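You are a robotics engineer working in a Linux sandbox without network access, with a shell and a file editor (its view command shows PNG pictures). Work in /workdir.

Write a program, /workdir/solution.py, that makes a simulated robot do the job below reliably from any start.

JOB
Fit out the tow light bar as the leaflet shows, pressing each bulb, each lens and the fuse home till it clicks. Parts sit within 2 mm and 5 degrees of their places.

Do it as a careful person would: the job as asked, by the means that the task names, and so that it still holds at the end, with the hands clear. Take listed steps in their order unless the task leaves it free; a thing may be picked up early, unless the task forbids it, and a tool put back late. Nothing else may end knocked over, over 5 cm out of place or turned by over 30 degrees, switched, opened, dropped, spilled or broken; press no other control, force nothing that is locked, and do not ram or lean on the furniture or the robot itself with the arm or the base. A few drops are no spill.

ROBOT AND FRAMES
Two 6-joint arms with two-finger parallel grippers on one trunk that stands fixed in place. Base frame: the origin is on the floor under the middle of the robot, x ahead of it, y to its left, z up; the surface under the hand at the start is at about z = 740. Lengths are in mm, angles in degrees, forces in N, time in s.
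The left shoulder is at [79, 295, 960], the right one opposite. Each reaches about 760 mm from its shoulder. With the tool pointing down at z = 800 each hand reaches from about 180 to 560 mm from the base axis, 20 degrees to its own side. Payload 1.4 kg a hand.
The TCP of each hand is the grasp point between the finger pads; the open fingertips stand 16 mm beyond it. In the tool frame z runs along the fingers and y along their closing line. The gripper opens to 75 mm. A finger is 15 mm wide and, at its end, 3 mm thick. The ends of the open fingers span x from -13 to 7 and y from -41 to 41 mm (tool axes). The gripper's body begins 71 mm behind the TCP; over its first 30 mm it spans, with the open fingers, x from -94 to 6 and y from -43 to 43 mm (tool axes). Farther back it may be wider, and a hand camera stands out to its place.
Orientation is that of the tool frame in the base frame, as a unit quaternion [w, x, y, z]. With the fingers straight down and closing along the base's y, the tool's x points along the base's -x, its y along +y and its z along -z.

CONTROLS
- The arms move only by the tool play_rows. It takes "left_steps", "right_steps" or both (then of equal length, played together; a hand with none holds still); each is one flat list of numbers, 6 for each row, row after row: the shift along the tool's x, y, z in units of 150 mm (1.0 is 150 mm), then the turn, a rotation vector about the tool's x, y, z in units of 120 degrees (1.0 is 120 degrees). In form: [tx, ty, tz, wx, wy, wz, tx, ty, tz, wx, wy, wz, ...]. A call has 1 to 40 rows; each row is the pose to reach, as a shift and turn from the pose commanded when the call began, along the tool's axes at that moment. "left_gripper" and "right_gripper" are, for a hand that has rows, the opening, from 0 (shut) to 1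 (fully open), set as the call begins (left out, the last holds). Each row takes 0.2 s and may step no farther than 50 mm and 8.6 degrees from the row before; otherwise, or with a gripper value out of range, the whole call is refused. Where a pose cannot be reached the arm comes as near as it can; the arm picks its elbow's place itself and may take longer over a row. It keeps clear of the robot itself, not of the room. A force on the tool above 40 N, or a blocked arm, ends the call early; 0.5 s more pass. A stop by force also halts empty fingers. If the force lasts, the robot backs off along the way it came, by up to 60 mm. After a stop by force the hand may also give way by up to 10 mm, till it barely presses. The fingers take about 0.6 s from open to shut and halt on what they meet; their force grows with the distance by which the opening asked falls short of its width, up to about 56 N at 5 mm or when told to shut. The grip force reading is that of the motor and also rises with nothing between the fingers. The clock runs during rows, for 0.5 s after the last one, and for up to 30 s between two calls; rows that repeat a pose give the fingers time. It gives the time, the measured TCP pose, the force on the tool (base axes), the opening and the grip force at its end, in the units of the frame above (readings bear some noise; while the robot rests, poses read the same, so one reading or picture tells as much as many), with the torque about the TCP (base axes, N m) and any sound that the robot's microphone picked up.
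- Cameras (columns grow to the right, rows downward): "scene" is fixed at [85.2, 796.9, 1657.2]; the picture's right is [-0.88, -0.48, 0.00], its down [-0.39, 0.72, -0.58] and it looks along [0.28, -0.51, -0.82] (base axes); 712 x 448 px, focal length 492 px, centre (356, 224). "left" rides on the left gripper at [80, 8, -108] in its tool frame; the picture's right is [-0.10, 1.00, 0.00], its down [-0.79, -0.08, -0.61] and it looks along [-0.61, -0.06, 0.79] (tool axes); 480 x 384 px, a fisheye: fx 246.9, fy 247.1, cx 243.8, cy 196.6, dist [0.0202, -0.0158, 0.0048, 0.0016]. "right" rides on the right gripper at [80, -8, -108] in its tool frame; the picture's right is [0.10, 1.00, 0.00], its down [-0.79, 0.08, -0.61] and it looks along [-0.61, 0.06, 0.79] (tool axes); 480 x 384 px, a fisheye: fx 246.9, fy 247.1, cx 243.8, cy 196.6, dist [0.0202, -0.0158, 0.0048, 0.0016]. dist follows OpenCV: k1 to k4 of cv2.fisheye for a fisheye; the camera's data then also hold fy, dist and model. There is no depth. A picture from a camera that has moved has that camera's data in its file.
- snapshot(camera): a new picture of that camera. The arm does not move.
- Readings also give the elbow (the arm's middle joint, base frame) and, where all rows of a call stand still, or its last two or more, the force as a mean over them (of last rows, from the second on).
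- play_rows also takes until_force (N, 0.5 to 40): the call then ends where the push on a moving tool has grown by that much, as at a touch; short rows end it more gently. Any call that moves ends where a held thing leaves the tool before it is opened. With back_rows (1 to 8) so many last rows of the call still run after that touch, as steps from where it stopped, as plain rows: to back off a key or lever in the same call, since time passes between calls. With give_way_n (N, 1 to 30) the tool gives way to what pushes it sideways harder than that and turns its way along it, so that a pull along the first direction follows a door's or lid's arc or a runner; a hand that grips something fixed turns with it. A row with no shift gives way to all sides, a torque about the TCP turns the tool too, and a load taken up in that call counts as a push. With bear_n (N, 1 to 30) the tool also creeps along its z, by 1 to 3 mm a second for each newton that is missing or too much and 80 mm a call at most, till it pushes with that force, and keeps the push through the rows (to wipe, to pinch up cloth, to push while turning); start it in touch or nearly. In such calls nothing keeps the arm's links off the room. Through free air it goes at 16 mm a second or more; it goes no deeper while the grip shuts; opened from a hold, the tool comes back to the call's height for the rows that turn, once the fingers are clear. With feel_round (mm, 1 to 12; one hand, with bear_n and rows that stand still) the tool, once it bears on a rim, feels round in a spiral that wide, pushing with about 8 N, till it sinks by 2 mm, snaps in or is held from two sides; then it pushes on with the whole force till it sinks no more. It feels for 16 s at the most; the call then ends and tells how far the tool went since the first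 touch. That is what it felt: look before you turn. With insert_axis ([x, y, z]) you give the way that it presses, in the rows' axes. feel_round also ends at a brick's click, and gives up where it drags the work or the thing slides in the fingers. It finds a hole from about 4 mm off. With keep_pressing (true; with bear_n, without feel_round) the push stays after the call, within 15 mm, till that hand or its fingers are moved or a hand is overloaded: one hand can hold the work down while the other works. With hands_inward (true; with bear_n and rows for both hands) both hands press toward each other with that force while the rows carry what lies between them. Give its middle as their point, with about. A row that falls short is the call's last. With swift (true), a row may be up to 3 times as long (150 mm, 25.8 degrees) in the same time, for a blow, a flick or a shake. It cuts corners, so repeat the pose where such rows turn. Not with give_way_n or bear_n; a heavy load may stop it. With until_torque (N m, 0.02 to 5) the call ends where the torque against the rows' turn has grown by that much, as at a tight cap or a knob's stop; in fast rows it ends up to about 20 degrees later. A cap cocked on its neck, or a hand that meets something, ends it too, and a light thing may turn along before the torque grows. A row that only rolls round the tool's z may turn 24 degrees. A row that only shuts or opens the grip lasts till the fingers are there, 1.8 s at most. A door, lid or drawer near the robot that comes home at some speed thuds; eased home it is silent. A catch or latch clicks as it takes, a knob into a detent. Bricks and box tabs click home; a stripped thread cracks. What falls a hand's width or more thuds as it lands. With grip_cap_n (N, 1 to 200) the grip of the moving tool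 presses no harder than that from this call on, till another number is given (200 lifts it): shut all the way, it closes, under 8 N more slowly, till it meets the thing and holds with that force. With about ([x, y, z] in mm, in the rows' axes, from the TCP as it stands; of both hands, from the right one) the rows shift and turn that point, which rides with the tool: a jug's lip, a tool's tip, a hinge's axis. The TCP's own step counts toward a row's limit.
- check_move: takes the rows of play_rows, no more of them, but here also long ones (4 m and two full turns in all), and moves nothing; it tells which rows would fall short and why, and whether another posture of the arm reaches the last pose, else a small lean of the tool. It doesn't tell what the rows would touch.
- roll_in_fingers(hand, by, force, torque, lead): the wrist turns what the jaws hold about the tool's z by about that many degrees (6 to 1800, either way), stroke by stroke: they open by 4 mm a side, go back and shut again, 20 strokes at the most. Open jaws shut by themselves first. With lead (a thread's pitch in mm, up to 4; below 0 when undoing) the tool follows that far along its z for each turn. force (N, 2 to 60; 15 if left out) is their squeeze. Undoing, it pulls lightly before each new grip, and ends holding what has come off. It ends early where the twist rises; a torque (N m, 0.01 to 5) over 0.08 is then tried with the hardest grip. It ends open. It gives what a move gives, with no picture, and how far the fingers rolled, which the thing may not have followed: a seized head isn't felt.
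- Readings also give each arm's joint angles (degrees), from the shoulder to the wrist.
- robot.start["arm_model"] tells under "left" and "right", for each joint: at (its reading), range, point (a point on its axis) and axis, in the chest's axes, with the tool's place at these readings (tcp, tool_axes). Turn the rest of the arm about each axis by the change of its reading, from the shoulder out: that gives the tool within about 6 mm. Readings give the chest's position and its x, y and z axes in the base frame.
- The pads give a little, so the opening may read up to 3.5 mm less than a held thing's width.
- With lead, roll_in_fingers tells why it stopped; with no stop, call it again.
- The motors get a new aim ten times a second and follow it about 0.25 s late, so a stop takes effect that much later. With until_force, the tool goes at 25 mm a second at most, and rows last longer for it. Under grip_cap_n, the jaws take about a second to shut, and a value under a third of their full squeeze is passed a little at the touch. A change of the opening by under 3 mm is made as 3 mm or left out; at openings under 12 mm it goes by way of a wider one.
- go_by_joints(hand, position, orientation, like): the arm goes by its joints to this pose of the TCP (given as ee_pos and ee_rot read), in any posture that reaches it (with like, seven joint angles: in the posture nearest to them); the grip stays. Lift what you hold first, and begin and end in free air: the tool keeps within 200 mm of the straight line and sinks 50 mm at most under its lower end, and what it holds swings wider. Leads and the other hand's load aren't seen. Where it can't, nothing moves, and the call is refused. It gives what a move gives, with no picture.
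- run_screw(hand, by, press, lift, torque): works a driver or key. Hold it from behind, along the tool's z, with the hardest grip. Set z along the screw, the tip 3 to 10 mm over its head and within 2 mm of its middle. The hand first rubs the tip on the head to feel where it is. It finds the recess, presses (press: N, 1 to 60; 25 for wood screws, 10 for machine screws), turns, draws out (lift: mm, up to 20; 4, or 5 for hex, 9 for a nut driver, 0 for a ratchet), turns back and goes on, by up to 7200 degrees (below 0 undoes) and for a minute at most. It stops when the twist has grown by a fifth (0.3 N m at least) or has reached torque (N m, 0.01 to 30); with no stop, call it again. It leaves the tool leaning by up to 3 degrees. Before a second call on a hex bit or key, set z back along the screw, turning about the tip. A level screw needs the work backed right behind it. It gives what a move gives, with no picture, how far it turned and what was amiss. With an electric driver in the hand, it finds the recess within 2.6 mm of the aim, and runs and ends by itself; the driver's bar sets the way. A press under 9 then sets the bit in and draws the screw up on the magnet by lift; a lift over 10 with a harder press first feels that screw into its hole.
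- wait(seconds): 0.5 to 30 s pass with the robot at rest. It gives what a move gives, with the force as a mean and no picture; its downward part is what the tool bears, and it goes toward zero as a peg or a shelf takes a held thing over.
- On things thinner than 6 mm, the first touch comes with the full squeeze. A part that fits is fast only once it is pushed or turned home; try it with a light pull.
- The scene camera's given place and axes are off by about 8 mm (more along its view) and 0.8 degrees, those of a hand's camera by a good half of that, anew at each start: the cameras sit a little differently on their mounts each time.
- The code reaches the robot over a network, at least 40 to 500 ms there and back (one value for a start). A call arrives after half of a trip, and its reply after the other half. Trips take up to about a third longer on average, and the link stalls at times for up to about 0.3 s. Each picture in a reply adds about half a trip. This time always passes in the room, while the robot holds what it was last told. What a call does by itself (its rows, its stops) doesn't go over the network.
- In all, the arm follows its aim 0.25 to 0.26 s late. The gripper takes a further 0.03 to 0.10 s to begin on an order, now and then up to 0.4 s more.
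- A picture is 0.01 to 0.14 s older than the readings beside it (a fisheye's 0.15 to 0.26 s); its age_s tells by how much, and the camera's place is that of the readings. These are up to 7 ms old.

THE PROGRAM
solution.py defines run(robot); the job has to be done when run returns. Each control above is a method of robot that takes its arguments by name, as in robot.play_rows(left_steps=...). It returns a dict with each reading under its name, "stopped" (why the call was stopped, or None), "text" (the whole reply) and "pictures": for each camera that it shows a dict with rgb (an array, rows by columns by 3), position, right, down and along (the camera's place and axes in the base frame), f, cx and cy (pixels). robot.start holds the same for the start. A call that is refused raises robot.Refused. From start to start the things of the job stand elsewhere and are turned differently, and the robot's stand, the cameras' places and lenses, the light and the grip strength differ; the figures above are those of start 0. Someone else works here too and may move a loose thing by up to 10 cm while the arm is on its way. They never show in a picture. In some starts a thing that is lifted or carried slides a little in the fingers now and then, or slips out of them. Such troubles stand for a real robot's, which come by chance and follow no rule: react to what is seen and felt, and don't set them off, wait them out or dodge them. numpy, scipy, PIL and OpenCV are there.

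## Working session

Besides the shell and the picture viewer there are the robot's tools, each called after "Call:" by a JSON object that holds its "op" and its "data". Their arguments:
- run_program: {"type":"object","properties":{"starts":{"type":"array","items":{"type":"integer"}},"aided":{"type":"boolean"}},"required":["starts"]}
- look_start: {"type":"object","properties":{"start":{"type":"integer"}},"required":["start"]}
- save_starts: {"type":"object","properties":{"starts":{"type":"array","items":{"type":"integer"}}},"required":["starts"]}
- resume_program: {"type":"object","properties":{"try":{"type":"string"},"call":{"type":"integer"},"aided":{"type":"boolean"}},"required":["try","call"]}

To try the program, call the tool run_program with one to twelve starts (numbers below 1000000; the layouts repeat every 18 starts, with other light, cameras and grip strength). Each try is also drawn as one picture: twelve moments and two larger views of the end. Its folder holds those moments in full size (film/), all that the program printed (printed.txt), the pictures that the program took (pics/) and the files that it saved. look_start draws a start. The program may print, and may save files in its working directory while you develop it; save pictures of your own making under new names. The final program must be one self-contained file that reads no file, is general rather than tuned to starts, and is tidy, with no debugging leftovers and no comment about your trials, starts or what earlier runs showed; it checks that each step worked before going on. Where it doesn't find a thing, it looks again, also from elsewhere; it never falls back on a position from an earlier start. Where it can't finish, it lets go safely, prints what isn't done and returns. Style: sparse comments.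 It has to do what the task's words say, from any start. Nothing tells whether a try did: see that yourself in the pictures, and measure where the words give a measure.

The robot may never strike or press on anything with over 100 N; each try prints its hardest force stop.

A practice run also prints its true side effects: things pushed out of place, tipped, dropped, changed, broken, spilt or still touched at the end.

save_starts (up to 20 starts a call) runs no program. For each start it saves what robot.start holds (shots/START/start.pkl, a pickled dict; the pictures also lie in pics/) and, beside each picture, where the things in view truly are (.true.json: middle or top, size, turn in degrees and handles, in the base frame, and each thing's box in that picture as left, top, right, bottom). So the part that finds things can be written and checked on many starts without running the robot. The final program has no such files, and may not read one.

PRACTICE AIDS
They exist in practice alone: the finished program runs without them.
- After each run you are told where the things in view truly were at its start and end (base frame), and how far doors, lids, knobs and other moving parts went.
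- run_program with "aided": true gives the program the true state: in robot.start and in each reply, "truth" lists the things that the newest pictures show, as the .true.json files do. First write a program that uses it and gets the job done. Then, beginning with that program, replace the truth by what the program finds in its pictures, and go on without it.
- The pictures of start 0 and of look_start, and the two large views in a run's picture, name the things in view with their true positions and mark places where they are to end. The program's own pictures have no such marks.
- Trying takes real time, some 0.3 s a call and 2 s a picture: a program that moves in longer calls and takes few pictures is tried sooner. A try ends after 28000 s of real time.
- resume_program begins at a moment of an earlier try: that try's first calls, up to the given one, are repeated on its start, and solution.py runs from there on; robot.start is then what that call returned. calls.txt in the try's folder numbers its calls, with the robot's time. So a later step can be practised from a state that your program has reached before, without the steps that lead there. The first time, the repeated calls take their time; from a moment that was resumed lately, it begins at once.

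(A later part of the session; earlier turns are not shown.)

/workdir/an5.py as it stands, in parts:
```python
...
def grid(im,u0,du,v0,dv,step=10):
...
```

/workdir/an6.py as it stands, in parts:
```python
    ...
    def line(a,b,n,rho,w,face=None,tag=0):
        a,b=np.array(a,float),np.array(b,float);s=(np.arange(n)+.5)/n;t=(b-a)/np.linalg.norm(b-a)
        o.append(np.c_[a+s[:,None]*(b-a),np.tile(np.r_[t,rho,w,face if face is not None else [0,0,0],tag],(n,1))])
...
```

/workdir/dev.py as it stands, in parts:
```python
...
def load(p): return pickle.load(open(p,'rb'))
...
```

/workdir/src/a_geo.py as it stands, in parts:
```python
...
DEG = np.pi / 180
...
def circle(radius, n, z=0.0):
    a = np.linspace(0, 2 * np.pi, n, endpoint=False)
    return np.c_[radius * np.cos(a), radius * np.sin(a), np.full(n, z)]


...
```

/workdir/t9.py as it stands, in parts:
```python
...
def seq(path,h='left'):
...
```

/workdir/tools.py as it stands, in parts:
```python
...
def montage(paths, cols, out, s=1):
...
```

```bash
cd /workdir; cat x_common.py; cat x3.py; cat dev.py devtail.py build.py tools.py; cat t9.py
```

```text
def quick_cal(arm, n=7):
    m = arm.model
    print('mount', m.learn_mount(arm.robot.start['pictures'][arm.side], arm.opening))
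    s = arm.outward
    for k, (p, hd, tilt) in enumerate([((-170, 90*s, 230), -15*s, 10), ((-150, 0, 150), -40*s, 25), ((-100, 170*s, 140), -70*s, 5), ((-60, 40*s, 130), 0, 30), ((-170, 150*s, 220), 20*s, 15), ((-110, -60*s, 140), 35*s, 15), ((-90, 100*s, 200), -20*s, -10)][:n]):
        arm.follow([m.joints(frame(tool_axes(hd*DEG, tilt*DEG), p))])
        v = arm.look(); f = search_bar(v)
        if f.hits > 80 and f.share > .5: m.learn(arm.q, inv(f.pose) @ v.pose, f.information)
        else: print('bad view', k, f.hits, f.share)
    print('last', untwist(f.pose)[:3])
def park(arm):
    q = arm.q; q[0] = arm.outward*50*DEG
    arm.follow([q])
def truth(arm, r):
    B = arm.model.placed() @ inv(arm.model.base)
    return [(t['name'], apply(B, np.array([t['centre']]))[0], t['yaw']) for t in r['truth']]
def find(kind, v, xy, yaws=(0,), span=(-12, 0, 12)):
    out = lambda v, T: kind.outline(v.eye(T))
    sig = [15, 15, 1, .01, .01, .5 if kind.lying else .001]
    f = max((Fit([v], kind.resting(xy[0]+x, xy[1]+y, a), out, sig, (10, 6, 4, 3, 2)) for x in span for y in span for a in yaws), key=lambda f: f.hits)
    return Fit([v], kind.resting(*f.pose[:2, 3], np.arctan2(f.pose[1, 2], f.pose[0, 2]) if kind.lying else 0), out, sig, (3, 2, 1.5, 1.5))
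def in_hand(arm, kind, v, held, tag=''):
    tool = v.pose @ inv(arm.model.mount()); w = View(v.picture, arm.model.mount()); w.free = v.free
    f = Fit([w], held, lambda v, T: kind.outline(v.eye(T)), [3, 1, 3, .03, .15, .03], (8, 5, 3, 2, 1.5, 1.5))
    d = untwist(f.pose @ inv(held)); print('  in hand', tag, f.hits, round(f.share, 2), f.pose[:3, 3], 'axis', np.round(f.pose[:3, 2]*57.3, 1), 'moved', f.pose[:3, 3]-held[:3, 3], d[3:]/DEG, f.spread[:3])
    return f.pose
def pick(arm, kind, xy, heading, tilt, pad, yaws=(0,), cap=None):
    m = arm.model; R = tool_axes(heading*DEG, tilt*DEG)
    T = frame(R, kind.resting(*xy)[:3, 3] - R @ pad)
    arm.follow([m.joints(shift(z=110) @ T), m.joints(shift(z=70) @ T)], opening=75)
    f = find(kind, arm.look(), xy, yaws); P = f.pose; print(kind.name, 'found', f.hits, round(f.share, 2), P[:3, 3], P[:3, 2]*57.3)
    if kind.lying: R = tool_axes(np.arctan2(P[1, 2], P[0, 2]), tilt*DEG)
    T = frame(R, P[:3, 3] - R @ pad)
    arm.glide(shift(z=25) @ T, opening=min(75, kind.width+20)); arm.settle(shift(z=25) @ T)
    arm.glide(T, 8); arm.settle(T); print('  at', untwist(inv(T) @ arm.pose)[:3], arm.force)
    held = inv(arm.pose) @ P
    arm.grip(0, 7, **({} if cap is None else dict(grip_cap_n=cap))); print('  width', arm.opening, arm.reading[arm.side+'_grasp_force'], arm.force)
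    if arm.opening < 8:
        arm.grip(75, grip_cap_n=200); arm.glide(shift(z=80) @ T, 10)
        name = kind.name.split()[0]; r = arm.robot.snapshot(camera=arm.side)
        p = min((t[1] for t in truth(arm, r) if name in t[0]), key=lambda p: norm(p[:2]-xy))
        return pick(arm, kind, p[:2], heading, tilt, pad, yaws, cap)
    arm.glide(shift(z=50) @ T, 10)
    return in_hand(arm, kind, arm.look(), held)
def sounds(arm):
    s = [l for l in arm.sounds.splitlines() if not l.startswith(('left', 'right', 'chest', 't:'))]; arm.sounds = ''
    return s
def push(arm, pose, force, point, rows=3):
    q = arm.model.joints(inv(arm.fix) @ pose)
    lag = inv(arm.aim_at(q))
    dq = arm.model.jacobian(q, point)[:3].T @ (-UP*force) / JOINT_STIFFNESS
    goal = arm.aim_at(q + dq)
    way = between(arm.aim, goal, 6, 2*DEG)
    arm.play(list(way) + [goal]*2)
def seat(arm, kind, held, xy, ztop, zend, heading, fmax):
    m = arm.model
    def tool_for(z):
        a = held[:3, 2]; x = unit(np.cross([0, 1, 0], a)); H = np.c_[x, np.cross(a, x), a]
        R = spin(heading*DEG)[:3, :3] @ H.T
        foot = apply(held, np.array([[0, 0, -kind.foot]]))[0]
        return frame(R, np.r_[xy, z] - R @ foot)
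    foot = lambda: apply(arm.pose @ held, np.array([[0, 0, -kind.foot]]))[0] - np.r_[xy, 0]
    arm.follow([m.joints(shift(z=50) @ arm.pose), m.joints(tool_for(ztop+50)), m.joints(tool_for(ztop+14))])
    arm.settle(tool_for(ztop+10), 1)
    v = arm.look(); held = in_hand(arm, kind, v, held, 'hover'); v.cover(kind.points, arm.pose @ held, 3)
    f = fit_bar(v, np.eye(4), [1.5, 1.5, 1.5, .004, .004, .004], (4, 3, 2, 1.5)); arm.fix = inv(f.pose)
    print('  bar', f.hits, round(f.share, 2), apply(f.pose, np.r_[xy, ztop][None])[0]-np.r_[xy, ztop], f.spread[:3])
    arm.settle(tool_for(ztop+4), .4); print('  foot', foot())
    z = ztop + 4
    while z > zend - 1:
        z -= 2.5; goal = tool_for(z)
        base = arm.aim_for(goal) @ inv(read_pose(arm.reading, arm.side)) @ arm.aim
        arm.play([base]*3); p = foot(); print('   want', round(z, 1), p, arm.force, sounds(arm))
        if arm.force[2] > 3: break
    arm.look()
    for F in np.arange(4, fmax+.1, 4) if fmax else []:
        push(arm, tool_for(foot()[2]), F, np.r_[xy, ztop]); s = sounds(arm)
        print('   push', F, foot(), untwist(inv(tool_for(foot()[2])) @ arm.pose)[3:]/DEG, arm.force, arm.opening, s)
        if s: break
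    push(arm, tool_for(foot()[2]), 0, np.r_[xy, ztop]); print('   eased', foot(), arm.force)
    v = arm.look(); h2 = in_hand(arm, kind, v, held, 'end'); print('   part foot', apply(arm.pose @ h2, np.array([[0, 0, -kind.foot]]))[0] - np.r_[xy, 0])
    arm.grip(kind.width+12, 4, grip_cap_n=200); arm.glide(shift(z=60) @ arm.pose, 10); print(sounds(arm)); arm.look()
    arm.glide(shift(z=40) @ arm.pose)
def trials(arm, kind, held, xy, ztop, heading):
    m = arm.model
    def tool_for(z, o=(0, 0)):
        a = held[:3, 2]; x = unit(np.cross([0, 1, 0], a)); H = np.c_[x, np.cross(a, x), a]
        R = spin(heading*DEG)[:3, :3] @ H.T
        foot = apply(held, np.array([[0, 0, -kind.foot]]))[0]
        return frame(R, np.r_[np.add(xy, o), z] - R @ foot)
    foot = lambda: apply(arm.pose @ held, np.array([[0, 0, -kind.foot]]))[0] - np.r_[xy, ztop]
    arm.follow([m.joints(shift(z=50) @ arm.pose), m.joints(tool_for(ztop+50)), m.joints(tool_for(ztop+14))])
    v = arm.look(); v.cover(kind.points, arm.pose @ held, 3)
    f = fit_bar(v, np.eye(4), [1.5, 1.5, 1.5, .004, .004, .004], (4, 3, 2, 1.5)); arm.fix = inv(f.pose)
    name = kind.name
    def tru():
        r = arm.robot.snapshot(camera=arm.side)
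        return [(np.array(t['centre'])-(510, 155, 0), t['tilt']) for t in r['truth'] if name in t['name'] and abs(t['centre'][0]-510) < 15 and abs(t['centre'][1]-155) < 15]
    for method, o in [('spiral', (2.5, 0)), ('spiral', (-2.5, 0)), ('spiral', (0, 2.5)), ('spiral', (-2.5, -2.5)), ('wide', (2.5, 0)), ('wide', (-2.5, 0)), ('wide', (0, 2.5)), ('wide', (3, -3))] + ([('feel', (2.5, 0)), ('feel', (-2.5, 2))] if kind is CUP else [('feel', (-2.5, 2))]):
        arm.glide(tool_for(ztop+20, o), 8); arm.glide(tool_for(ztop+10, o), 4); a = foot(); arm.glide(tool_for(ztop+3, o), 3); b = foot()
        base = arm.aim @ inv(arm.aim_for(tool_for(ztop+3, o))) ; base = arm.aim_for(tool_for(ztop, o)) @ inv(read_pose(arm.reading, arm.side)) @ arm.aim
        bias = inv(arm.aim_for(tool_for(ztop, o))) @ base
        def aim(F, d):
            q = m.joints(inv(arm.fix) @ tool_for(ztop, np.add(o, d)))
            return arm.aim_at(q + m.jacobian(q, np.r_[xy, ztop])[:3].T @ (-UP*F) / JOINT_STIFFNESS) @ bias
        arm.play([aim(F, (0, 0)) for F in (0, 1, 2, 3, 3)]); print(method, o, a, b, 'touch', foot(), arm.force, end=' ')
        if method == 'feel':
            try:
                arm.play([arm.aim]*2, bear_n=6, feel_round=6, insert_axis=[float(x) for x in -arm.pose[2, :3]])
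            except Trouble as e: print(e)
            print(foot(), arm.force, tru(), sounds(arm)); arm.aim = read_pose(arm.reading, arm.side)
        else:
            R = 6 if method == 'spiral' else 11
            for k in range(2):
                t = np.linspace(0, 1, 19)[1:] + k
                arm.play([aim(3, R*s/2*np.array([np.cos(s*4*np.pi), np.sin(s*4*np.pi)])) for s in t] + [aim(3, (0, 0))]*2); print(foot(), end=' ')
                if foot()[2] < -3.5: break
            print(arm.force, tru(), sounds(arm))
        if kind is BULB and method == 'feel': break
        arm.relax(); arm.glide(shift(z=12) @ arm.pose, 4)
    if kind is CUP:
        arm.glide(tool_for(ztop+6), 4); arm.glide(tool_for(ztop), 3)
    arm.grip(kind.width+12, 4, grip_cap_n=200); arm.glide(shift(z=60) @ arm.pose, 10); print(tru())
def run(robot):
    L, R = Arm(robot, 'left'), Arm(robot, 'right')
    park(R); park(L); quick_cal(L)
    held = pick(L, CUP, (-88, 440), 15, 25, np.array([0, 0, 8.]), cap=15)
    trials(L, CUP, held, (0, 170), SOCKET_TOP, -15)
    held = pick(L, BULB, (-152, 294), -92, -34, np.array([-1, 0, 5.]), yaws=(-92*DEG,), cap=25)
    trials(L, BULB, held, (0, 170), SOCKET_TOP, -15)
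    print('.'*1500)
import glob,pickle,time,sys
from tools import *
for f in sorted(glob.glob('/workdir/src/[a-y]_*.py')): exec(compile(open(f).read(),f,'exec'))
np.set_printoptions(linewidth=220,suppress=True,precision=2)
def load(p): return pickle.load(open(p,'rb'))
def canvas(v,s=2): 
    return cv2.resize(v.rgb[...,::-1].clip(0,255).astype(np.uint8),None,fx=s,fy=s,interpolation=cv2.INTER_CUBIC)
def dots(im,u,c,s=2,r=1):
    for p in u:
        if np.all(np.abs(p)<2000): cv2.circle(im,(int((p[0]+.5)*s*16-8),int((p[1]+.5)*s*16-8)),int(r*16),c,-1,cv2.LINE_AA,4)
def ortho(v,o,eu,ev,us,vs,res=.25,step=10,T=np.eye(4)):
    U,Vv=np.meshgrid(np.arange(us[0],us[1],res),np.arange(vs[0],vs[1],res))
    P=np.array(o,float)+U[...,None]*np.array(eu)+Vv[...,None]*np.array(ev)
    im=(255*(v.colours(v.pixels(P,T)).clip(0,255)/255)**.7).astype(np.uint8)[...,::-1].copy();ov=im.copy()
    for u in range(-500,500,step):
        x=int(round((u-us[0])/res));y=int(round((u-vs[0])/res))
        if 0<=x<im.shape[1]: cv2.line(ov,(x,0),(x,im.shape[0]),(0,255,255),1);cv2.putText(im,str(u),(x+2,12),0,.35,(255,255,0))
        if 0<=y<im.shape[0]: cv2.line(ov,(0,y),(im.shape[1],y),(0,255,255),1);cv2.putText(im,str(u),(2,y-2),0,.35,(255,255,0))
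    return cv2.addWeighted(im,.8,ov,.2,0)


import pickle, traceback
np.set_printoptions(linewidth=200, suppress=True, precision=1)
class Logged:
    def __init__(s, robot):
        s.robot, s.start, s.Refused, s.log = robot, robot.start, robot.Refused, []
    def __getattr__(s, name):
        def call(**kw):
            try:
                r = getattr(s.robot, name)(**kw)
            except s.Refused as e:
                s.log.append((name, kw, {'refused': str(e)}))
                raise
            s.log.append((name, kw, r))
            return r
        return call
_run = run
NOTES = {}
def run(robot):
    robot = Logged(robot)
    try:
        _run(robot)
    except Exception:
        print(traceback.format_exc()[-1500:])
    finally:
        pickle.dump((robot.start, robot.log), open('calls.pkl', 'wb'))
        pickle.dump(NOTES, open('notes.pkl', 'wb'))
"""python build.py [tail.py]: concatenates src (+ an experiment tail) + dev logging; 'final' leaves logging out."""
import glob,sys
a=sys.argv[1:]
files=sorted(glob.glob('/workdir/src/[a-z]_*.py'))
s=''.join(open(f).read() for f in files)
if a!=['final']:
    for t in a: s+='\n\n'+open(t).read()
    s+=open('/workdir/devtail.py').read()
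open('/workdir/solution.py','w').write(s)
compile(s,'solution.py','exec');print(len(s.splitlines()),'lines')
import cv2, numpy as np, pickle, json
def crop(path, box, s, out):
    im=cv2.imread(path)
    if box: im=im[box[1]:box[3], box[0]:box[2]]
    cv2.imwrite(out, cv2.resize(im,None,fx=s,fy=s,interpolation=cv2.INTER_CUBIC))
def montage(paths, cols, out, s=1):
    ims=[cv2.imread(p) if isinstance(p,str) else p for p in paths]
    ims=[cv2.resize(i,None,fx=s,fy=s,interpolation=cv2.INTER_CUBIC if s>1 else cv2.INTER_AREA) for i in ims]
    h=max(i.shape[0] for i in ims); w=max(i.shape[1] for i in ims)
    rows=(len(ims)+cols-1)//cols
    M=np.zeros((rows*h,cols*w,3),np.uint8)
    for k,i in enumerate(ims):
        M[k//cols*h:k//cols*h+i.shape[0], k%cols*w:k%cols*w+i.shape[1]]=i
    cv2.imwrite(out,M)
from dev import *
def seq(path,h='left'):
    S,L=load(path);m=ArmModel(S,h);aim=read_pose(S,h);out=[]
    Q=lambda T:joints_for(inv(m.base)@T)
    for n,kw,r in L:
        if n!='play_rows' or h+'_steps' not in kw: continue
        if r['stopped'] or 'bear_n' in kw: break
        A=aim@twist(np.array(kw[h+'_steps']).reshape(-1,6)*Arm.ROW_UNITS);aim=A[-1]
        out.append((Q(A),Q(read_pose(r,h)),np.array(r.get(h+'_mean force',r[h+'_ft_force'])),inv(m.base)@aim,inv(m.base)@read_pose(r,h),r['t']))
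    return out
if __name__=='__main__':
    s=seq('runs/012_start3/calls.pkl');p=s[0]
    for k,c in enumerate(s):
        if 69<=k<=96: print(k,len(c[0]),'dcmd',(c[0][-1]-p[0][-1])/DEG,'dq',(c[1]-p[1])/DEG,'e',(c[0][-1]-c[1])/DEG,(c[3]-c[4])[:3,3].round(1))
        p=c
```

View /workdir/start0/pics/000_scene.png

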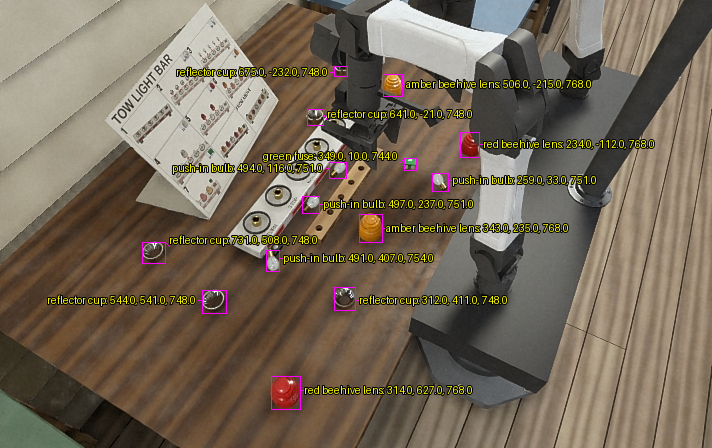

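```bash
cd /workdir; ls shots/0 shots/0/pics; cat shots/0/pics/*scene*.true.json | head -c 6000; ls runs; ls runs/012*
```

```text
shots/0:
pics
start.pkl

shots/0/pics:
000_left.json
000_left.png
000_left.true.json
000_right.json
000_right.png
000_right.true.json
000_scene.json
000_scene.png
000_scene.true.json
{"time_s": 0.0, "things": [{"name": "reflector cup", "centre": [312.0, 411.0, 748.0], "size": [43.0, 43.0, 17.0], "yaw": 3.0, "tilt": 0, "foot_top_z": [740.0, 757.0], "box": [334, 287, 355, 310]}, {"name": "reflector cup", "centre": [544.0, 541.0, 748.0], "size": [43.0, 43.0, 17.0], "yaw": 148.0, "tilt": 0, "foot_top_z": [740.0, 757.0], "box": [202, 290, 226, 313]}, {"name": "reflector cup", "centre": [641.0, -21.0, 748.0], "size": [43.0, 43.0, 17.0], "yaw": -170.0, "tilt": 0, "foot_top_z": [740.0, 757.0], "box": [307, 109, 323, 125]}, {"name": "reflector cup", "centre": [731.0, 508.0, 748.0], "size": [43.0, 43.0, 17.0], "yaw": 50.0, "tilt": 0, "foot_top_z": [740.0, 757.0], "box": [142, 242, 165, 263]}, {"name": "reflector cup", "centre": [675.0, -232.0, 748.0], "size": [43.0, 43.0, 17.0], "yaw": 155.0, "tilt": 0, "foot_top_z": [740.0, 757.0], "box": [334, 66, 347, 76]}, {"name": "push-in bulb", "centre": [497.0, 237.0, 751.0], "size": [25.0, 25.0, 46.0], "yaw": 118.0, "tilt": 79, "foot_top_z": [733.0, 769.0], "box": [302, 196, 319, 213]}, {"name": "amber beehive lens", "centre": [506.0, -215.0, 768.0], "size": [51.0, 51.0, 57.0], "yaw": -60.0, "tilt": 0, "foot_top_z": [740.0, 797.0], "box": [383, 74, 402, 96]}, {"name": "push-in bulb", "centre": [491.0, 407.0, 754.0], "size": [25.0, 25.0, 46.0], "yaw": 76.0, "tilt": 101, "foot_top_z": [734.0, 775.0], "box": [266, 250, 279, 271]}, {"name": "red beehive lens", "centre": [314.0, 627.0, 768.0], "size": [51.0, 51.0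, 57.0], "yaw": 15.0, "tilt": 0, "foot_top_z": [740.0, 797.0], "box": [271, 376, 300, 409]}, {"name": "push-in bulb", "centre": [482.0, 36.0, 751.0], "size": [25.0, 25.0, 46.0], "yaw": 126.0, "tilt": 79, "foot_top_z": [735.0, 768.0]}, {"name": "white beehive lens", "centre": [608.0, -320.0, 768.0], "size": [51.0, 51.0, 57.0], "yaw": 53.0, "tilt": 0, "foot_top_z": [740.0, 797.0]}, {"name": "push-in bulb", "centre": [259.0, 33.0, 751.0], "size": [25.0, 25.0, 46.0], "yaw": -168.0, "tilt": 79, "foot_top_z": [733.0, 769.0], "box": [432, 173, 448, 191]}, {"name": "red beehive lens", "centre": [234.0, -112.0, 768.0], "size": [51.0, 51.0, 57.0], "yaw": 120.0, "tilt": 0, "foot_top_z": [740.0, 797.0], "box": [460, 132, 479, 157]}, {"name": "push-in bulb", "centre": [494.0, 116.0, 751.0], "size": [25.0, 25.0, 46.0], "yaw": 76.0, "tilt": 79, "foot_top_z": [735.0, 768.0], "box": [329, 162, 346, 178]}, {"name": "amber beehive lens", "centre": [343.0, 235.0, 768.0], "size": [51.0, 51.0, 57.0], "yaw": -100.0, "tilt": 0, "foot_top_z": [740.0, 797.0], "box": [359, 214, 382, 242]}, {"name": "green fuse", "centre": [349.0, 10.0, 744.0], "size": [29.0, 9.0, 34.0], "yaw": 22.0, "tilt": 90, "foot_top_z": [740.0, 749.0], "box": [404, 158, 416, 170]}]}002_start1
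003_start0
004_start0
006_start3
006_start6
007_start3
008_start3
009_start3
010_start3
011_start3
012_start3
013_start3
calls.pkl
calls.txt
film
film.png
notes.pkl
pics
printed.txt
solution.py
```

```bash
cd /workdir; ls v | head -100; cat runs/012_start3/printed.txt | head -80; python -c "
import json,glob
for s in range(18):
    T={}
    for f in glob.glob(f'shots/{s}/pics/*.true.json'):
        for t in json.load(open(f))['things']: T[(t['name'],tuple(t['centre']))]=t
    from collections import Counter
    print(s,len(T),dict(Counter(k[0].split()[0] for k in T)))
"
```

```text
a.png
b.png
c.png
mount True
last [0.3 0.3 0.6]
cup found 70 0.86 [-88.2 439.8  14. ] [-0.1 -0.1 57.3]
  at [ 0.1  0.1 -0.2] [-0.9  0.2  0.4]
  width 42.6 12.5 [-0.1 -0.1  0.2]
  in hand  46 0.66 [-1.7 -0.   7.3] axis [-23.2  -0.2 -52.4] moved [-1.5  0.1 -0.9] [-0.3 -1.   0.1] [1.3 0.3 1.7]
  in hand hover 26 0.37 [-1.7 -0.   7.2] axis [-23.   -0.1 -52.5] moved [-0.1  0.  -0.1] [ 0.1 -0.3 -0. ] [1.5 0.5 2.1]
  bar 240 0.54 [0.5 1.8 0.8] [0.2 0.2 0.2]
  foot [-0.1 -0.2 57.7]
   want 55.3 [ 0.3  1.2 55.2] [-0.3 -0.1  0.1] []
   want 52.8 [ 0.5  0.6 53.4] [-0.2  0.1 -0. ] []
   want 50.3 [ 1.9 -0.5 52.5] [ 0.6 -0.3  0.4] []
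   want 47.8 [ 1.7 -1.  52.2] [-0.1 -0.1  4. ] []
   eased [ 1.   0.4 52.9] [ 0.4 -0.3 -0.1]
  in hand end 20 0.28 [-2.5  0.5  7. ] axis [-20.9  -1.  -53.3] moved [-0.8  0.6 -0.2] [-0.8 -2.2  0.3] [1.6 0.4 2.2]
   part foot [ 2.3  0.9 53.4]
[]
bulb found 53 0.69 [-153.3  294.1   12.4] [ -2.3 -56.2  10.9]
  at [ 0.   0.  -0.3] [ 0.4  0.7 -0.6]
  width 23.8 20.9 [ 0.1 -0.3  0.8]
  in hand  26 0.34 [-0.8  0.2  5.6] axis [-41.8  -0.5 -39.1] moved [0.3 0.2 0.3] [-0.4  1.5  0.5] [1.1 0.2 1.1]
  in hand hover 10 0.13 [-0.9  0.2  5.4] axis [-43.6  -0.7 -37.2] moved [-0.1  0.  -0.2] [-0.2  2.6  0.2] [1.2 0.5 1.4]
  bar 192 0.45 [0.1 1.5 0.5] [0.3 0.3 0.1]
  foot [-1.3 -0.1 56.1]
   want 55.3 [ 0.3 -0.1 56.6] [-0.2 -0.2  0. ] []
   want 52.8 [ 0.6 -0.9 55. ] [-1.9  1.1  3.2] []
   push 4.0 [-3.   0.1 50.3] [0.  0.5 0.1] [ 2.6 -0.9 -0.1] 23.8 []
   push 8.0 [-3.9  1.5 43.1] [0. 1. 0.] [ 2.3 -0.7  5. ] 23.8 []
   push 12.0 [-5.7  1.8 39.8] [-0.   1.4  0.1] [-1.4  0.6 12.5] 23.8 []
   push 16.0 [-4.1  1.2 37.5] [-0.3  0.7  0.2] [-1.4  0.5 16.4] 23.8 ['heard: snap']
   eased [ 0.4 -0.4 42.6] [-2.7  0.6  3.6]
  in hand end 4 0.05 [-0.3  0.3  4.9] axis [-43.9  -0.5 -36.8] moved [ 0.5  0.1 -0.6] [ 0.1  0.5 -0.2] [1.9 0.5 2. ]
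   part foot [-0.6 -0.2 42.5]
[]
amber lens found 72 0.58 [-77.2 260.7  16.1] [ 0.  -0.2 57.3]
  at [0.4 0.1 0.2] [ 0.  -0.1  0.3]
  width 50.2 29.5 [-0.2  0.1  0.4]
  in hand  40 0.31 [0.  0.1 6.9] axis [-25.1  -0.3 -51.5] moved [0.5 0.3 0.1] [-0.1  1.1  0. ] [0.4 0.2 1.3]
  in hand hover 35 0.27 [-0.1  0.1  7.1] axis [-25.6  -0.3 -51.3] moved [-0.1 -0.   0.2] [0.  0.5 0. ] [0.4 0.2 1.4]
  bar 276 0.61 [0.5 0.9 0.9] [0.2 0.3 0.2]
  foot [ 0.3 -0.1 89.6]
   want 87.5 [ 0.4 -0.1 89.7] [ 0.5 -0.3 -0.4] []
   want 85.0 [ 0.7 -0.3 88.3] [-0.   0.2  0.4] []
   want 82.5 [-1.5  0.1 81.9] [-0.3  0.1 -0.1] []
   want 80.0 [ 0.4  0.5 78.6] [-0.1  0.1 -0. ] []
   want 77.5 [ 0.1  0.4 77.4] [ 0.3 -0.   0.2] []
   want 75.0 [ 0.9  0.2 75.8] [ 0.4 -0.4  0.2] []
   want 72.5 [ 0.6 -0.4 74.5] [-0.  -0.1  0.3] []
   want 70.0 [-2.3  0.2 68. ] [-0.3  0.5  0.1] []
   want 67.5 [-0.1  0.1 67.8] [-0.4  0.2 -0.3] []
   want 65.0 [ 0.1  0.  65.2] [0.  0.2 0.2] []
   want 62.5 [ 0.   0.  63.8] [ 0.1 -0.2  0.4] []
   want 60.0 [ 0.6 -0.4 59. ] [-0.2 -0.2  0.3] []
   want 57.5 [ 1.  -0.2 58.4] [0.  0.2 0.1] []
   want 55.0 [-0.3  0.2 54.7] [ 0.2 -0.1  0.3] []
   want 52.5 [-0.6  0.3 52.1] [-0.3 -0.1 -0.1] []
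   want 50.0 [-1.3  0.4 48.5] [-0.5  0.5 -0.1] []
   want 47.5 [ 0.5  0.4 48.1] [-0.7 -0.2 -0.2] []
   want 45.0 [ 0.4 -1.1 44.8] [ 0.1 -0.2 -0.2] []
   want 42.5 [-0.2  0.1 43.5] [ 0.2 -0.1  0.1] []
   want 40.0 [ 0.3  0.5 43. ] [-1.2 -0.2  1.7] []
   want 37.5 [ 0.2 -0.6 42.4] [-2.8  0.7  3.5] []
   push 4.0 [-1.   1.  39.9] [-0.3  0.1  0. ] [ 0.4 -0.5  3.6] 50.2 []
   push 8.0 [-2.   0.4 38.5] [-0.1  0.4  0.1] [-0.4  0.1  7.1] 50.2 []
   push 12.0 [-2.6  0.4 37.2] [-0.1  0.4  0.1] [ 0.2 -0.1 12.8] 50.2 []
   push 16.0 [-3.6  2.  36.3] [-0.2  0.7  0. ] [-0.1  0.  15.6] 50.2 []
   push 20.0 [-4.   1.4 34.6] [-0.5  1.   0.3] [-0.5  0.1 19.1] 50.2 ['heard: snap']
   eased [ 0.1 -0.1 38.5] [-1.   0.2  1.6]
  in hand end 28 0.22 [-2.2  0.   4.6] axis [-30.2   0.2 -48.7] moved [-2.2 -0.1 -2.5] [ 0.5  5.2 -0.2] [1.  0.3 2.1]
   part foot [-0.6 -0.1 41.8]
[]
0 16 {'reflector': 5, 'push-in': 5, 'amber': 2, 'red': 2, 'white': 1, 'green': 1}
1 16 {'reflector': 5, 'push-in': 5, 'amber': 2, 'red': 2, 'white': 1, 'green': 1}
2 16 {'reflector': 5, 'push-in': 5, 'amber': 2, 'red': 2, 'white': 1, 'green': 1}
3 16 {'reflector': 5, 'push-in': 5, 'amber': 2, 'red': 2, 'white': 1, 'green': 1}
4 16 {'reflector': 5, 'push-in': 5, 'amber': 2, 'red': 2, 'white': 1, 'green': 1}
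5 16 {'reflector': 5, 'push-in': 5, 'amber': 2, 'red': 2, 'white': 1, 'green': 1}
6 16 {'reflector': 5, 'push-in': 5, 'amber': 2, 'red': 2, 'white': 1, 'green': 1}
7 16 {'reflector': 5, 'push-in': 5, 'amber': 2, 'red': 2, 'white': 1, 'green': 1}
8 16 {'reflector': 5, 'push-in': 5, 'amber': 2, 'red': 2, 'white': 1, 'green': 1}
9 16 {'reflector': 5, 'push-in': 5, 'amber': 2, 'red': 2, 'white': 1, 'green': 1}
10 16 {'reflector': 5, 'push-in': 5, 'amber': 2, 'red': 2, 'white': 1, 'green': 1}
11 16 {'reflector': 5, 'push-in': 5, 'amber': 2, 'red': 2, 'white': 1, 'green': 1}
12 16 {'reflector': 5, 'push-in': 5, 'amber': 2, 'red': 2, 'white': 1, 'green': 1}
13 16 {'reflector': 5, 'push-in': 4, 'amber': 2, 'red': 2, 'white': 1, 'green': 1, 'bulb': 1}
14 16 {'reflector': 5, 'push-in': 5, 'amber': 2, 'red': 2, 'white': 1, 'green': 1}
15 16 {'reflector': 5, 'push-in': 5, 'amber': 2, 'red': 2, 'white': 1, 'green': 1}
16 16 {'reflector': 5, 'push-in': 5, 'amber': 2, 'red': 2, 'white': 1, 'green': 1}
17 16 {'reflector': 5, 'push-in': 5, 'amber': 2, 'red': 2, 'white': 1, 'green': 1}
```

```bash
cd /workdir; cut -c1-420 runs/013_start3/printed.txt | head -60; cat shots/13/pics/*.true.json | tr '{' '\n' | grep -i 'block'
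```

```text
mount True
last [0.5 0.4 0.8]
cup found 72 0.9 [-87.  439.6  14.1] [ 0.  -0.  57.3]
  at [0.4 0.4 0.2] [ 0.5 -0.1  0.3]
  width 42.6 12.9 [0.2 0.1 0.2]
  in hand  45 0.64 [-1.1 -0.1  7.7] axis [-23.3  -0.1 -52.4] moved [-0.6  0.3 -0.1] [-0.1 -1.   0.1] [1.2 0.3 1.7]
spiral (2.5, 0) [ 3.7  1.4 10.6] [3.  1.1 3.2] touch [ 0.4 -0.5 -5.3] [-0.1  0.4  0.6] [ 0.6 -0.4 -9. ] [ 1.5 -0.4  0.7] [(array([  0.,   0., 796.]), 1)] []
spiral (-2.5, 0) [-3.8  1.5 12.8] [-1.6 -1.3  3.9] touch [-3.7  1.  -0.9] [-0.1 -1.   2.7] [-3.8  0.5 -0.8] [-4.2  0.5 -0.4] [1.4 0.2 3.3] [(array([ -5.,   1., 805.]), 0)] []
spiral (0, 2.5) [ 2.8  1.4 17.9] [-0.9  2.1  0.6] touch [-1.2  2.7 -0.6] [-0.6  0.   2.7] [-1.   3.1 -0.5] [ 0.1  2.8 -0.7] [ 0.3 -0.3  4.1] [(array([ -1.,   3., 805.]), 0)] []
spiral (-2.5, -2.5) [-1.3 -3.8 17.8] [-1.6 -2.9  3.1] touch [-3.2 -2.2 -0.9] [-0.1 -0.1  4.2] [-2.9 -2.2 -0.8] [-2.6 -2.6 -1. ] [ 0.1 -0.8  5.4] [(array([ -3.,  -2., 804.]), 0)] []
wide (2.5, 0) [ 4.1 -0.4 17.1] [1.9 0.3 2.2] touch [ 0.3 -0.3 -7. ] [ 0.7 -0.8  0.3] [  0.4   0.1 -14.4] [ 1.2 -0.9  0. ] [(array([  0.,   0., 790.]), 1)] []
wide (-2.5, 0) [-1.2 -0.4 16.5] [-2.2  0.2  3.4] touch [-3.8  0.8 -1. ] [0.5 0.1 4.1] [-3.9  0.6 -0.9] [-2.  -2.1 -0.9] [ 1.2 -0.2  5.3] [(array([ -3.,  -2., 805.]), 2)] []
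wide (0, 2.5) [ 1.   0.9 15.5] [-0.   3.4  1. ] touch [-1.2  2.7 -0.8] [0.5 0.4 3. ] [-1.4  3.9 -1. ] [  0.4   0.8 -11.4] [ 2.4 -2.  -1.6] [(array([ -1.,   1., 794.]), 3)] []
wide (3, -3) [ 5.1 -4.9 17.2] [ 2.  -2.6  0.2] touch [-0.1 -1.7 -5.5] [1.9 0.  1.5] [  0.1  -0.8 -11.8] [ 2.2 -0.9 -1. ] [(array([ -1.,   0., 794.]), 2)] []
feel (2.5, 0) [ 4.2 -0.9 16.9] [ 3.  -0.4  4. ] touch [-0.2 -0.1 -6.4] [ 2.1 -0.1 -0.1] [  0.7  -2.8 -18.4] [-0.8  0.1  6.2] [(array([  0.,   0., 789.]), 1)] ['the left tool went since the first touch: [0.8, -0.6, -2.1]']
Traceback (most recent call last):
  File "solution.py", line 784, in run
    _run(robot)
    ~~~~^^^^^^^
  File "solution.py", line 758, in run
    trials(L, CUP, held, (0, 170), SOCKET_TOP, -15)
    ~~~~~~^^^^^^^^^^^^^^^^^^^^^^^^^^^^^^^^^^^^^^^^^
  File "solution.py", line 730, in trials
    arm.glide(tool_for(ztop+20, o), 8); arm.glide(tool_for(ztop+10, o), 4); a = foot(); arm.glide(tool_for(ztop+3, o), 3); b = foot()
    ~~~~~~~~~^^^^^^^^^^^^^^^^^^^^^^^^^
  File "solution.py", line 592, in glide
    raise Trouble(f"{self.side} arm: held back")
<run_path>.Trouble: left arm: held back

"name": "bulb block", "centre": [443.0, -37.0, 749.0], "size": [305.0, 40.0, 19.0], "yaw": -90.0, "tilt": 0, "foot_top_z": [740.0, 759.0], "box": [5, 183, 99, 207]}]}
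"name": "bulb block", "centre": [443.0, -37.0, 749.0], "size": [305.0, 40.0, 19.0], "yaw": -90.0, "tilt": 0, "foot_top_z": [740.0, 759.0], "box": [235, 163, 390, 212]}]}
"name": "bulb block", "centre": [443.0, -37.0, 749.0], "size": [305.0, 40.0, 19.0], "yaw": -90.0, "tilt": 0, "foot_top_z": [740.0, 759.0], "box": [346, 248, 400, 299]}]}
```

```bash
cd /workdir; python - <<'E'
from tools import *
montage([f'shots/{s}/pics/000_scene.png' for s in range(18) if s in (1,2,4,5,7,13)],2,'v/a.png',1)
E
```

```text
(no output)
```

View /workdir/v/a.png

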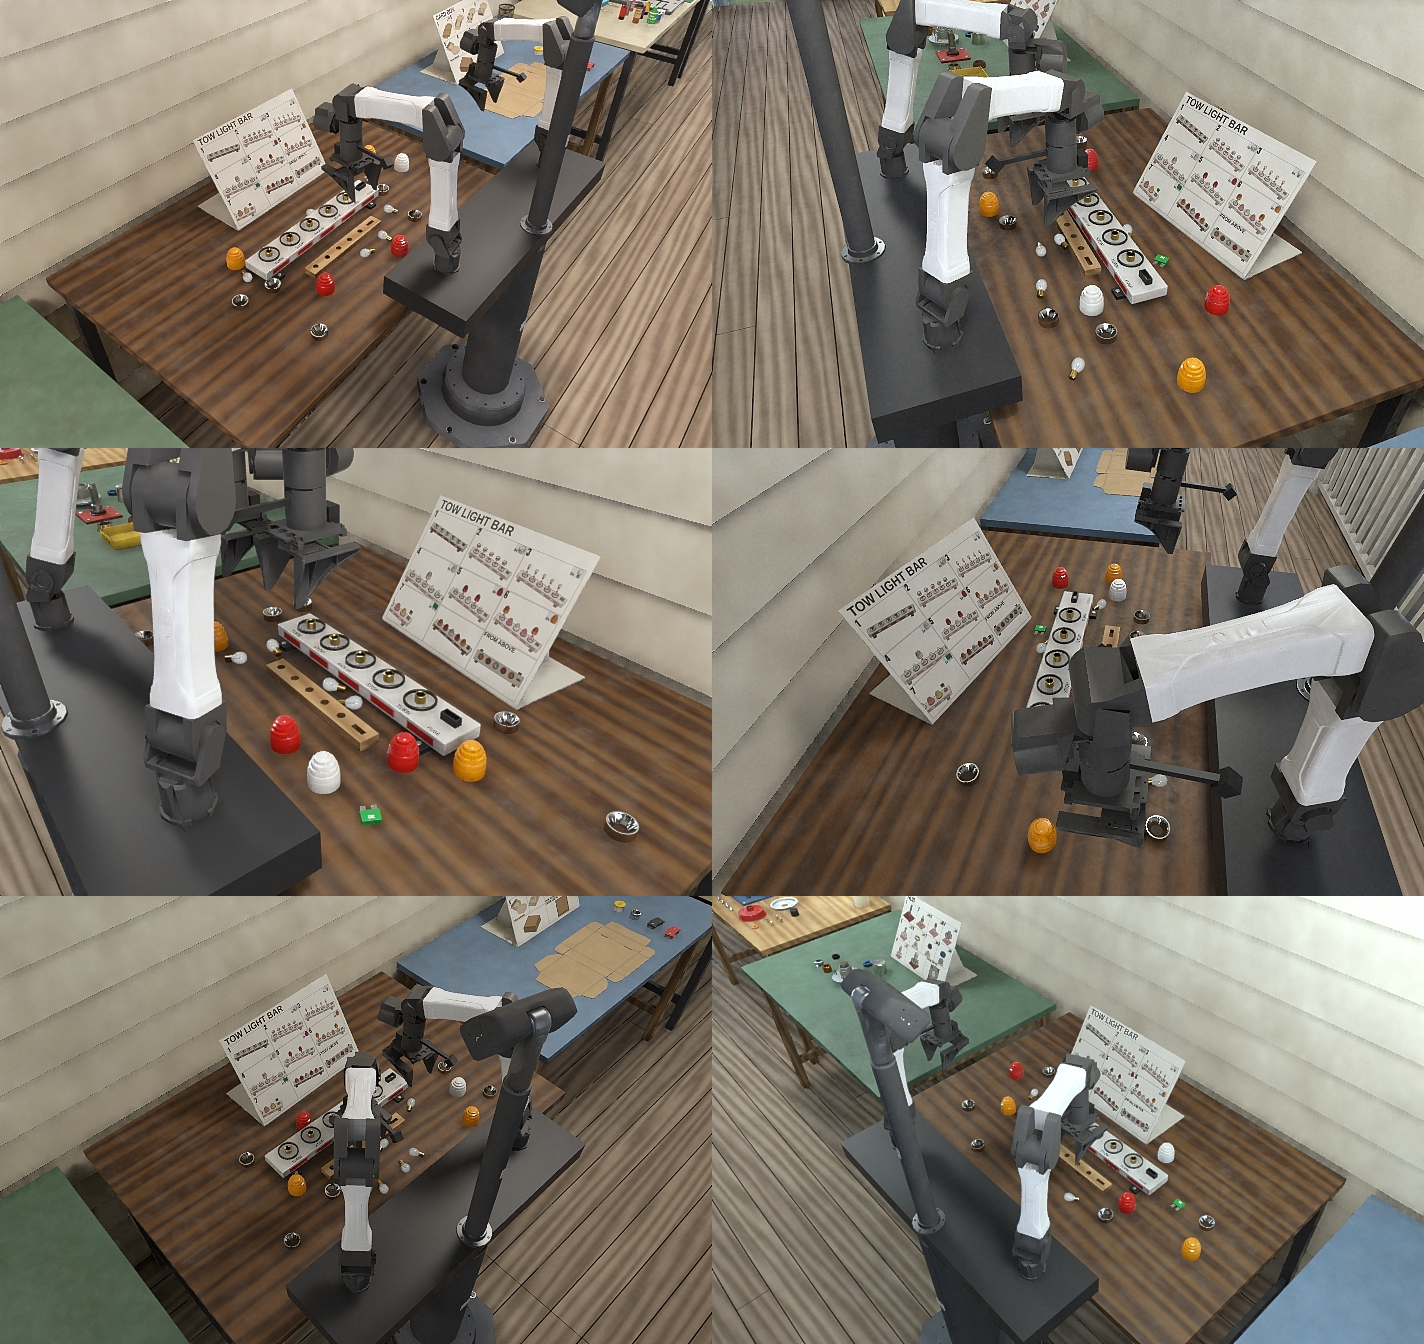

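```bash
cd /workdir; cat > t10.py <<'E'
from t9 import *
import matplotlib; matplotlib.use('Agg'); import matplotlib.pyplot as P
fig,ax=P.subplots(2,6,figsize=(20,9))
for run in ('010','011','012','013'):
    s=seq(f'runs/{run}_start3/calls.pkl')
    for p,c in zip(s,s[1:]):
        if norm(c[2])>1.3 or norm(p[2])>1.3: continue
        u=(c[0][-1]-p[1])/DEG; dq=(c[1]-p[1])/DEG; e=(c[0][-1]-c[1])/DEG
        if np.abs(dq).max()>15: continue
        for j in range(6):
            ax[0,j].plot(u[j],dq[j],'.',ms=3,c='b'); ax[1,j].plot(dq[j],e[j],'.',ms=3,c='r')
for j in range(6):
    ax[0,j].set_xlim(-1.5,1.5);ax[0,j].set_ylim(-1.5,1.5);ax[0,j].grid();ax[1,j].set_xlim(-4,4);ax[1,j].set_ylim(-1,1);ax[1,j].grid()
P.tight_layout();P.savefig('v/a.png',dpi=75)
E
python t10.py
```

```text
Traceback (most recent call last):
  File "/workdir/t10.py", line 2, in <module>
    import matplotlib; matplotlib.use('Agg'); import matplotlib.pyplot as P
    ^^^^^^^^^^^^^^^^^
ModuleNotFoundError: No module named 'matplotlib'
```

View /workdir/v/a.png

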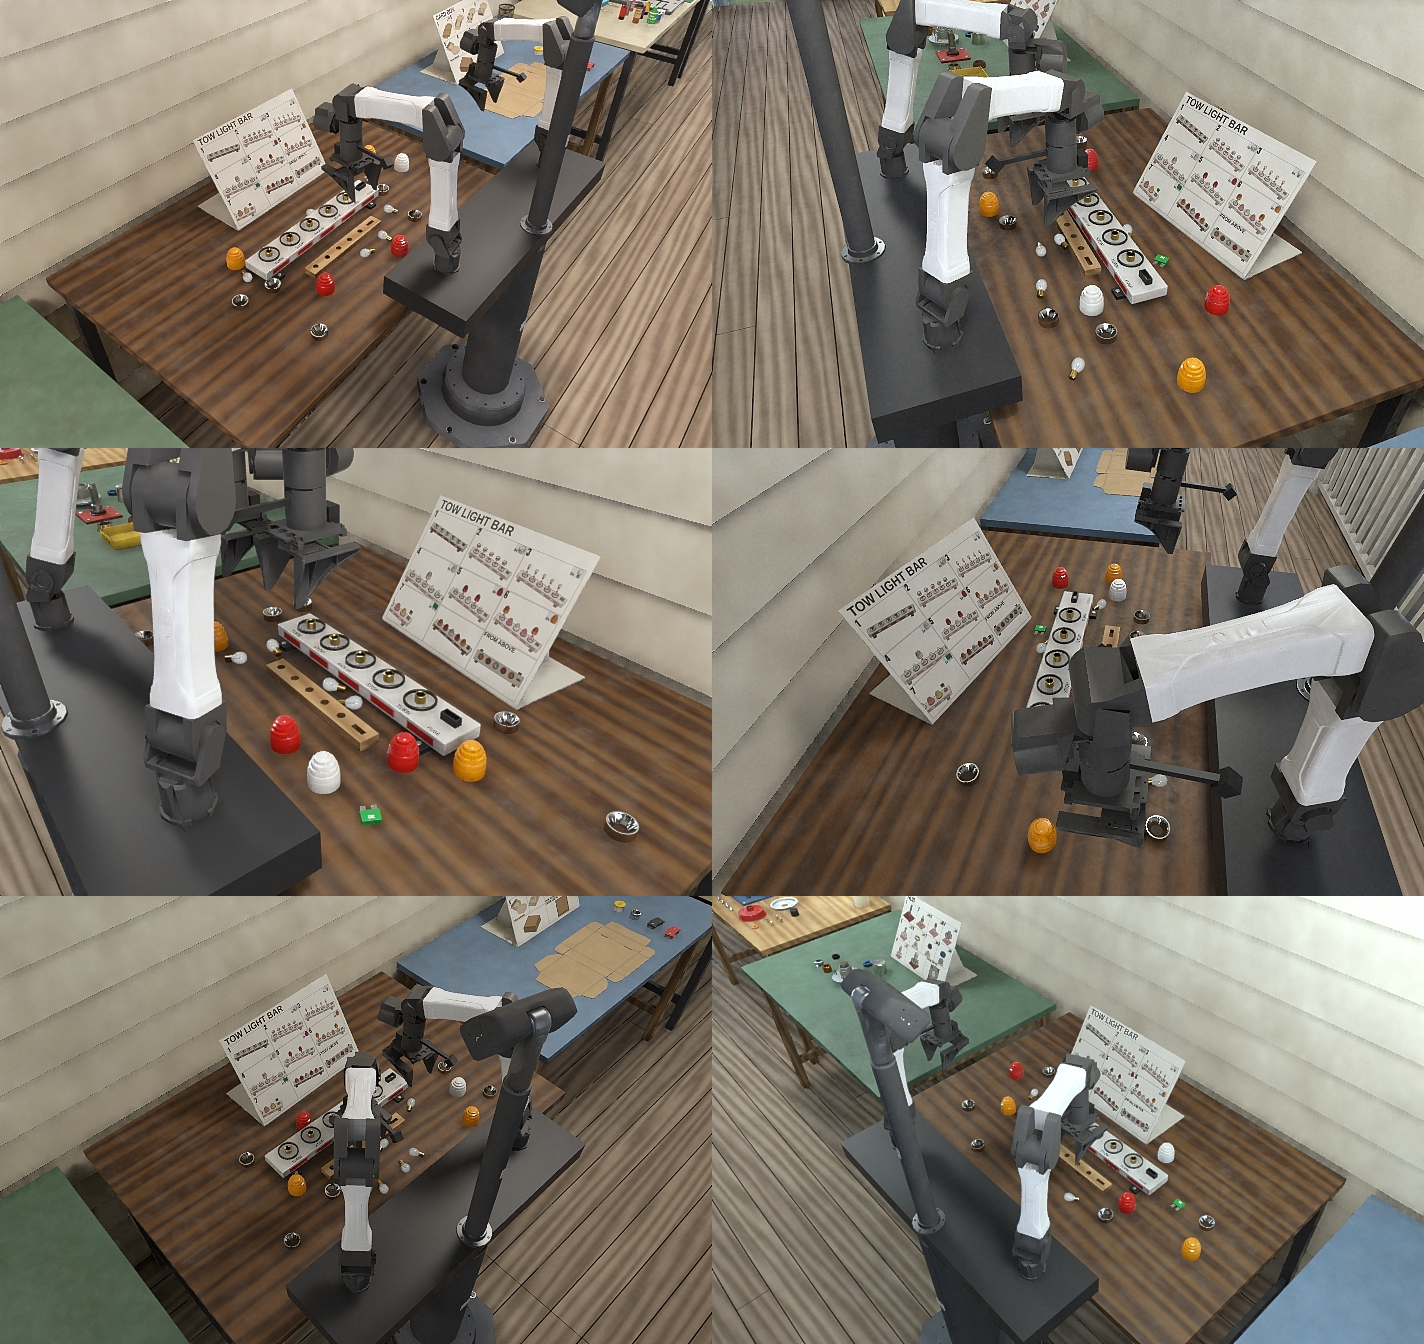

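```bash
cd /workdir; cat >> tools.py <<'E'
def scatter(x,y,xl,yl,size=(240,240),title='',step=None):
    im=np.full((size[1],size[0],3),255,np.uint8)
    X=lambda x:int((x-xl[0])/(xl[1]-xl[0])*size[0]);Y=lambda y:int((yl[1]-y)/(yl[1]-yl[0])*size[1])
    for v in np.linspace(*xl,9): cv2.line(im,(X(v),0),(X(v),size[1]),(220,220,220))
    for v in np.linspace(*yl,9): cv2.line(im,(0,Y(v)),(size[0],Y(v)),(220,220,220))
    cv2.line(im,(X(0),0),(X(0),size[1]),(120,120,120));cv2.line(im,(0,Y(0)),(size[0],Y(0)),(120,120,120))
    for a,b in zip(x,y): cv2.circle(im,(X(a),Y(b)),1,(200,0,0),-1)
    cv2.putText(im,title,(3,12),0,.4,(0,0,200));cv2.rectangle(im,(0,0),(size[0]-1,size[1]-1),(0,0,0))
    return im
E
cat > t10.py <<'E'
from t9 import *
U=[];D=[]
for run in ('010','011','012','013'):
    s=seq(f'runs/{run}_start3/calls.pkl')
    for p,c in zip(s,s[1:]):
        if norm(c[2])>1.3 or norm(p[2])>1.3: continue
        u=(c[0][-1]-p[1])/DEG; dq=(c[1]-p[1])/DEG
        U.append(u);D.append(dq)
U=np.array(U);D=np.array(D);print(len(U))
montage([scatter(U[:,j],D[:,j],(-1,1),(-1,1),title=f'q{j+1} dq vs u +-1') for j in range(6)]+[scatter(D[:,j],U[:,j]-D[:,j],(-4,4),(-.8,.8),title='e(.8) vs dq(4)') for j in range(6)],6,'v/a.png')
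E
python t10.py
```

```text
176
```

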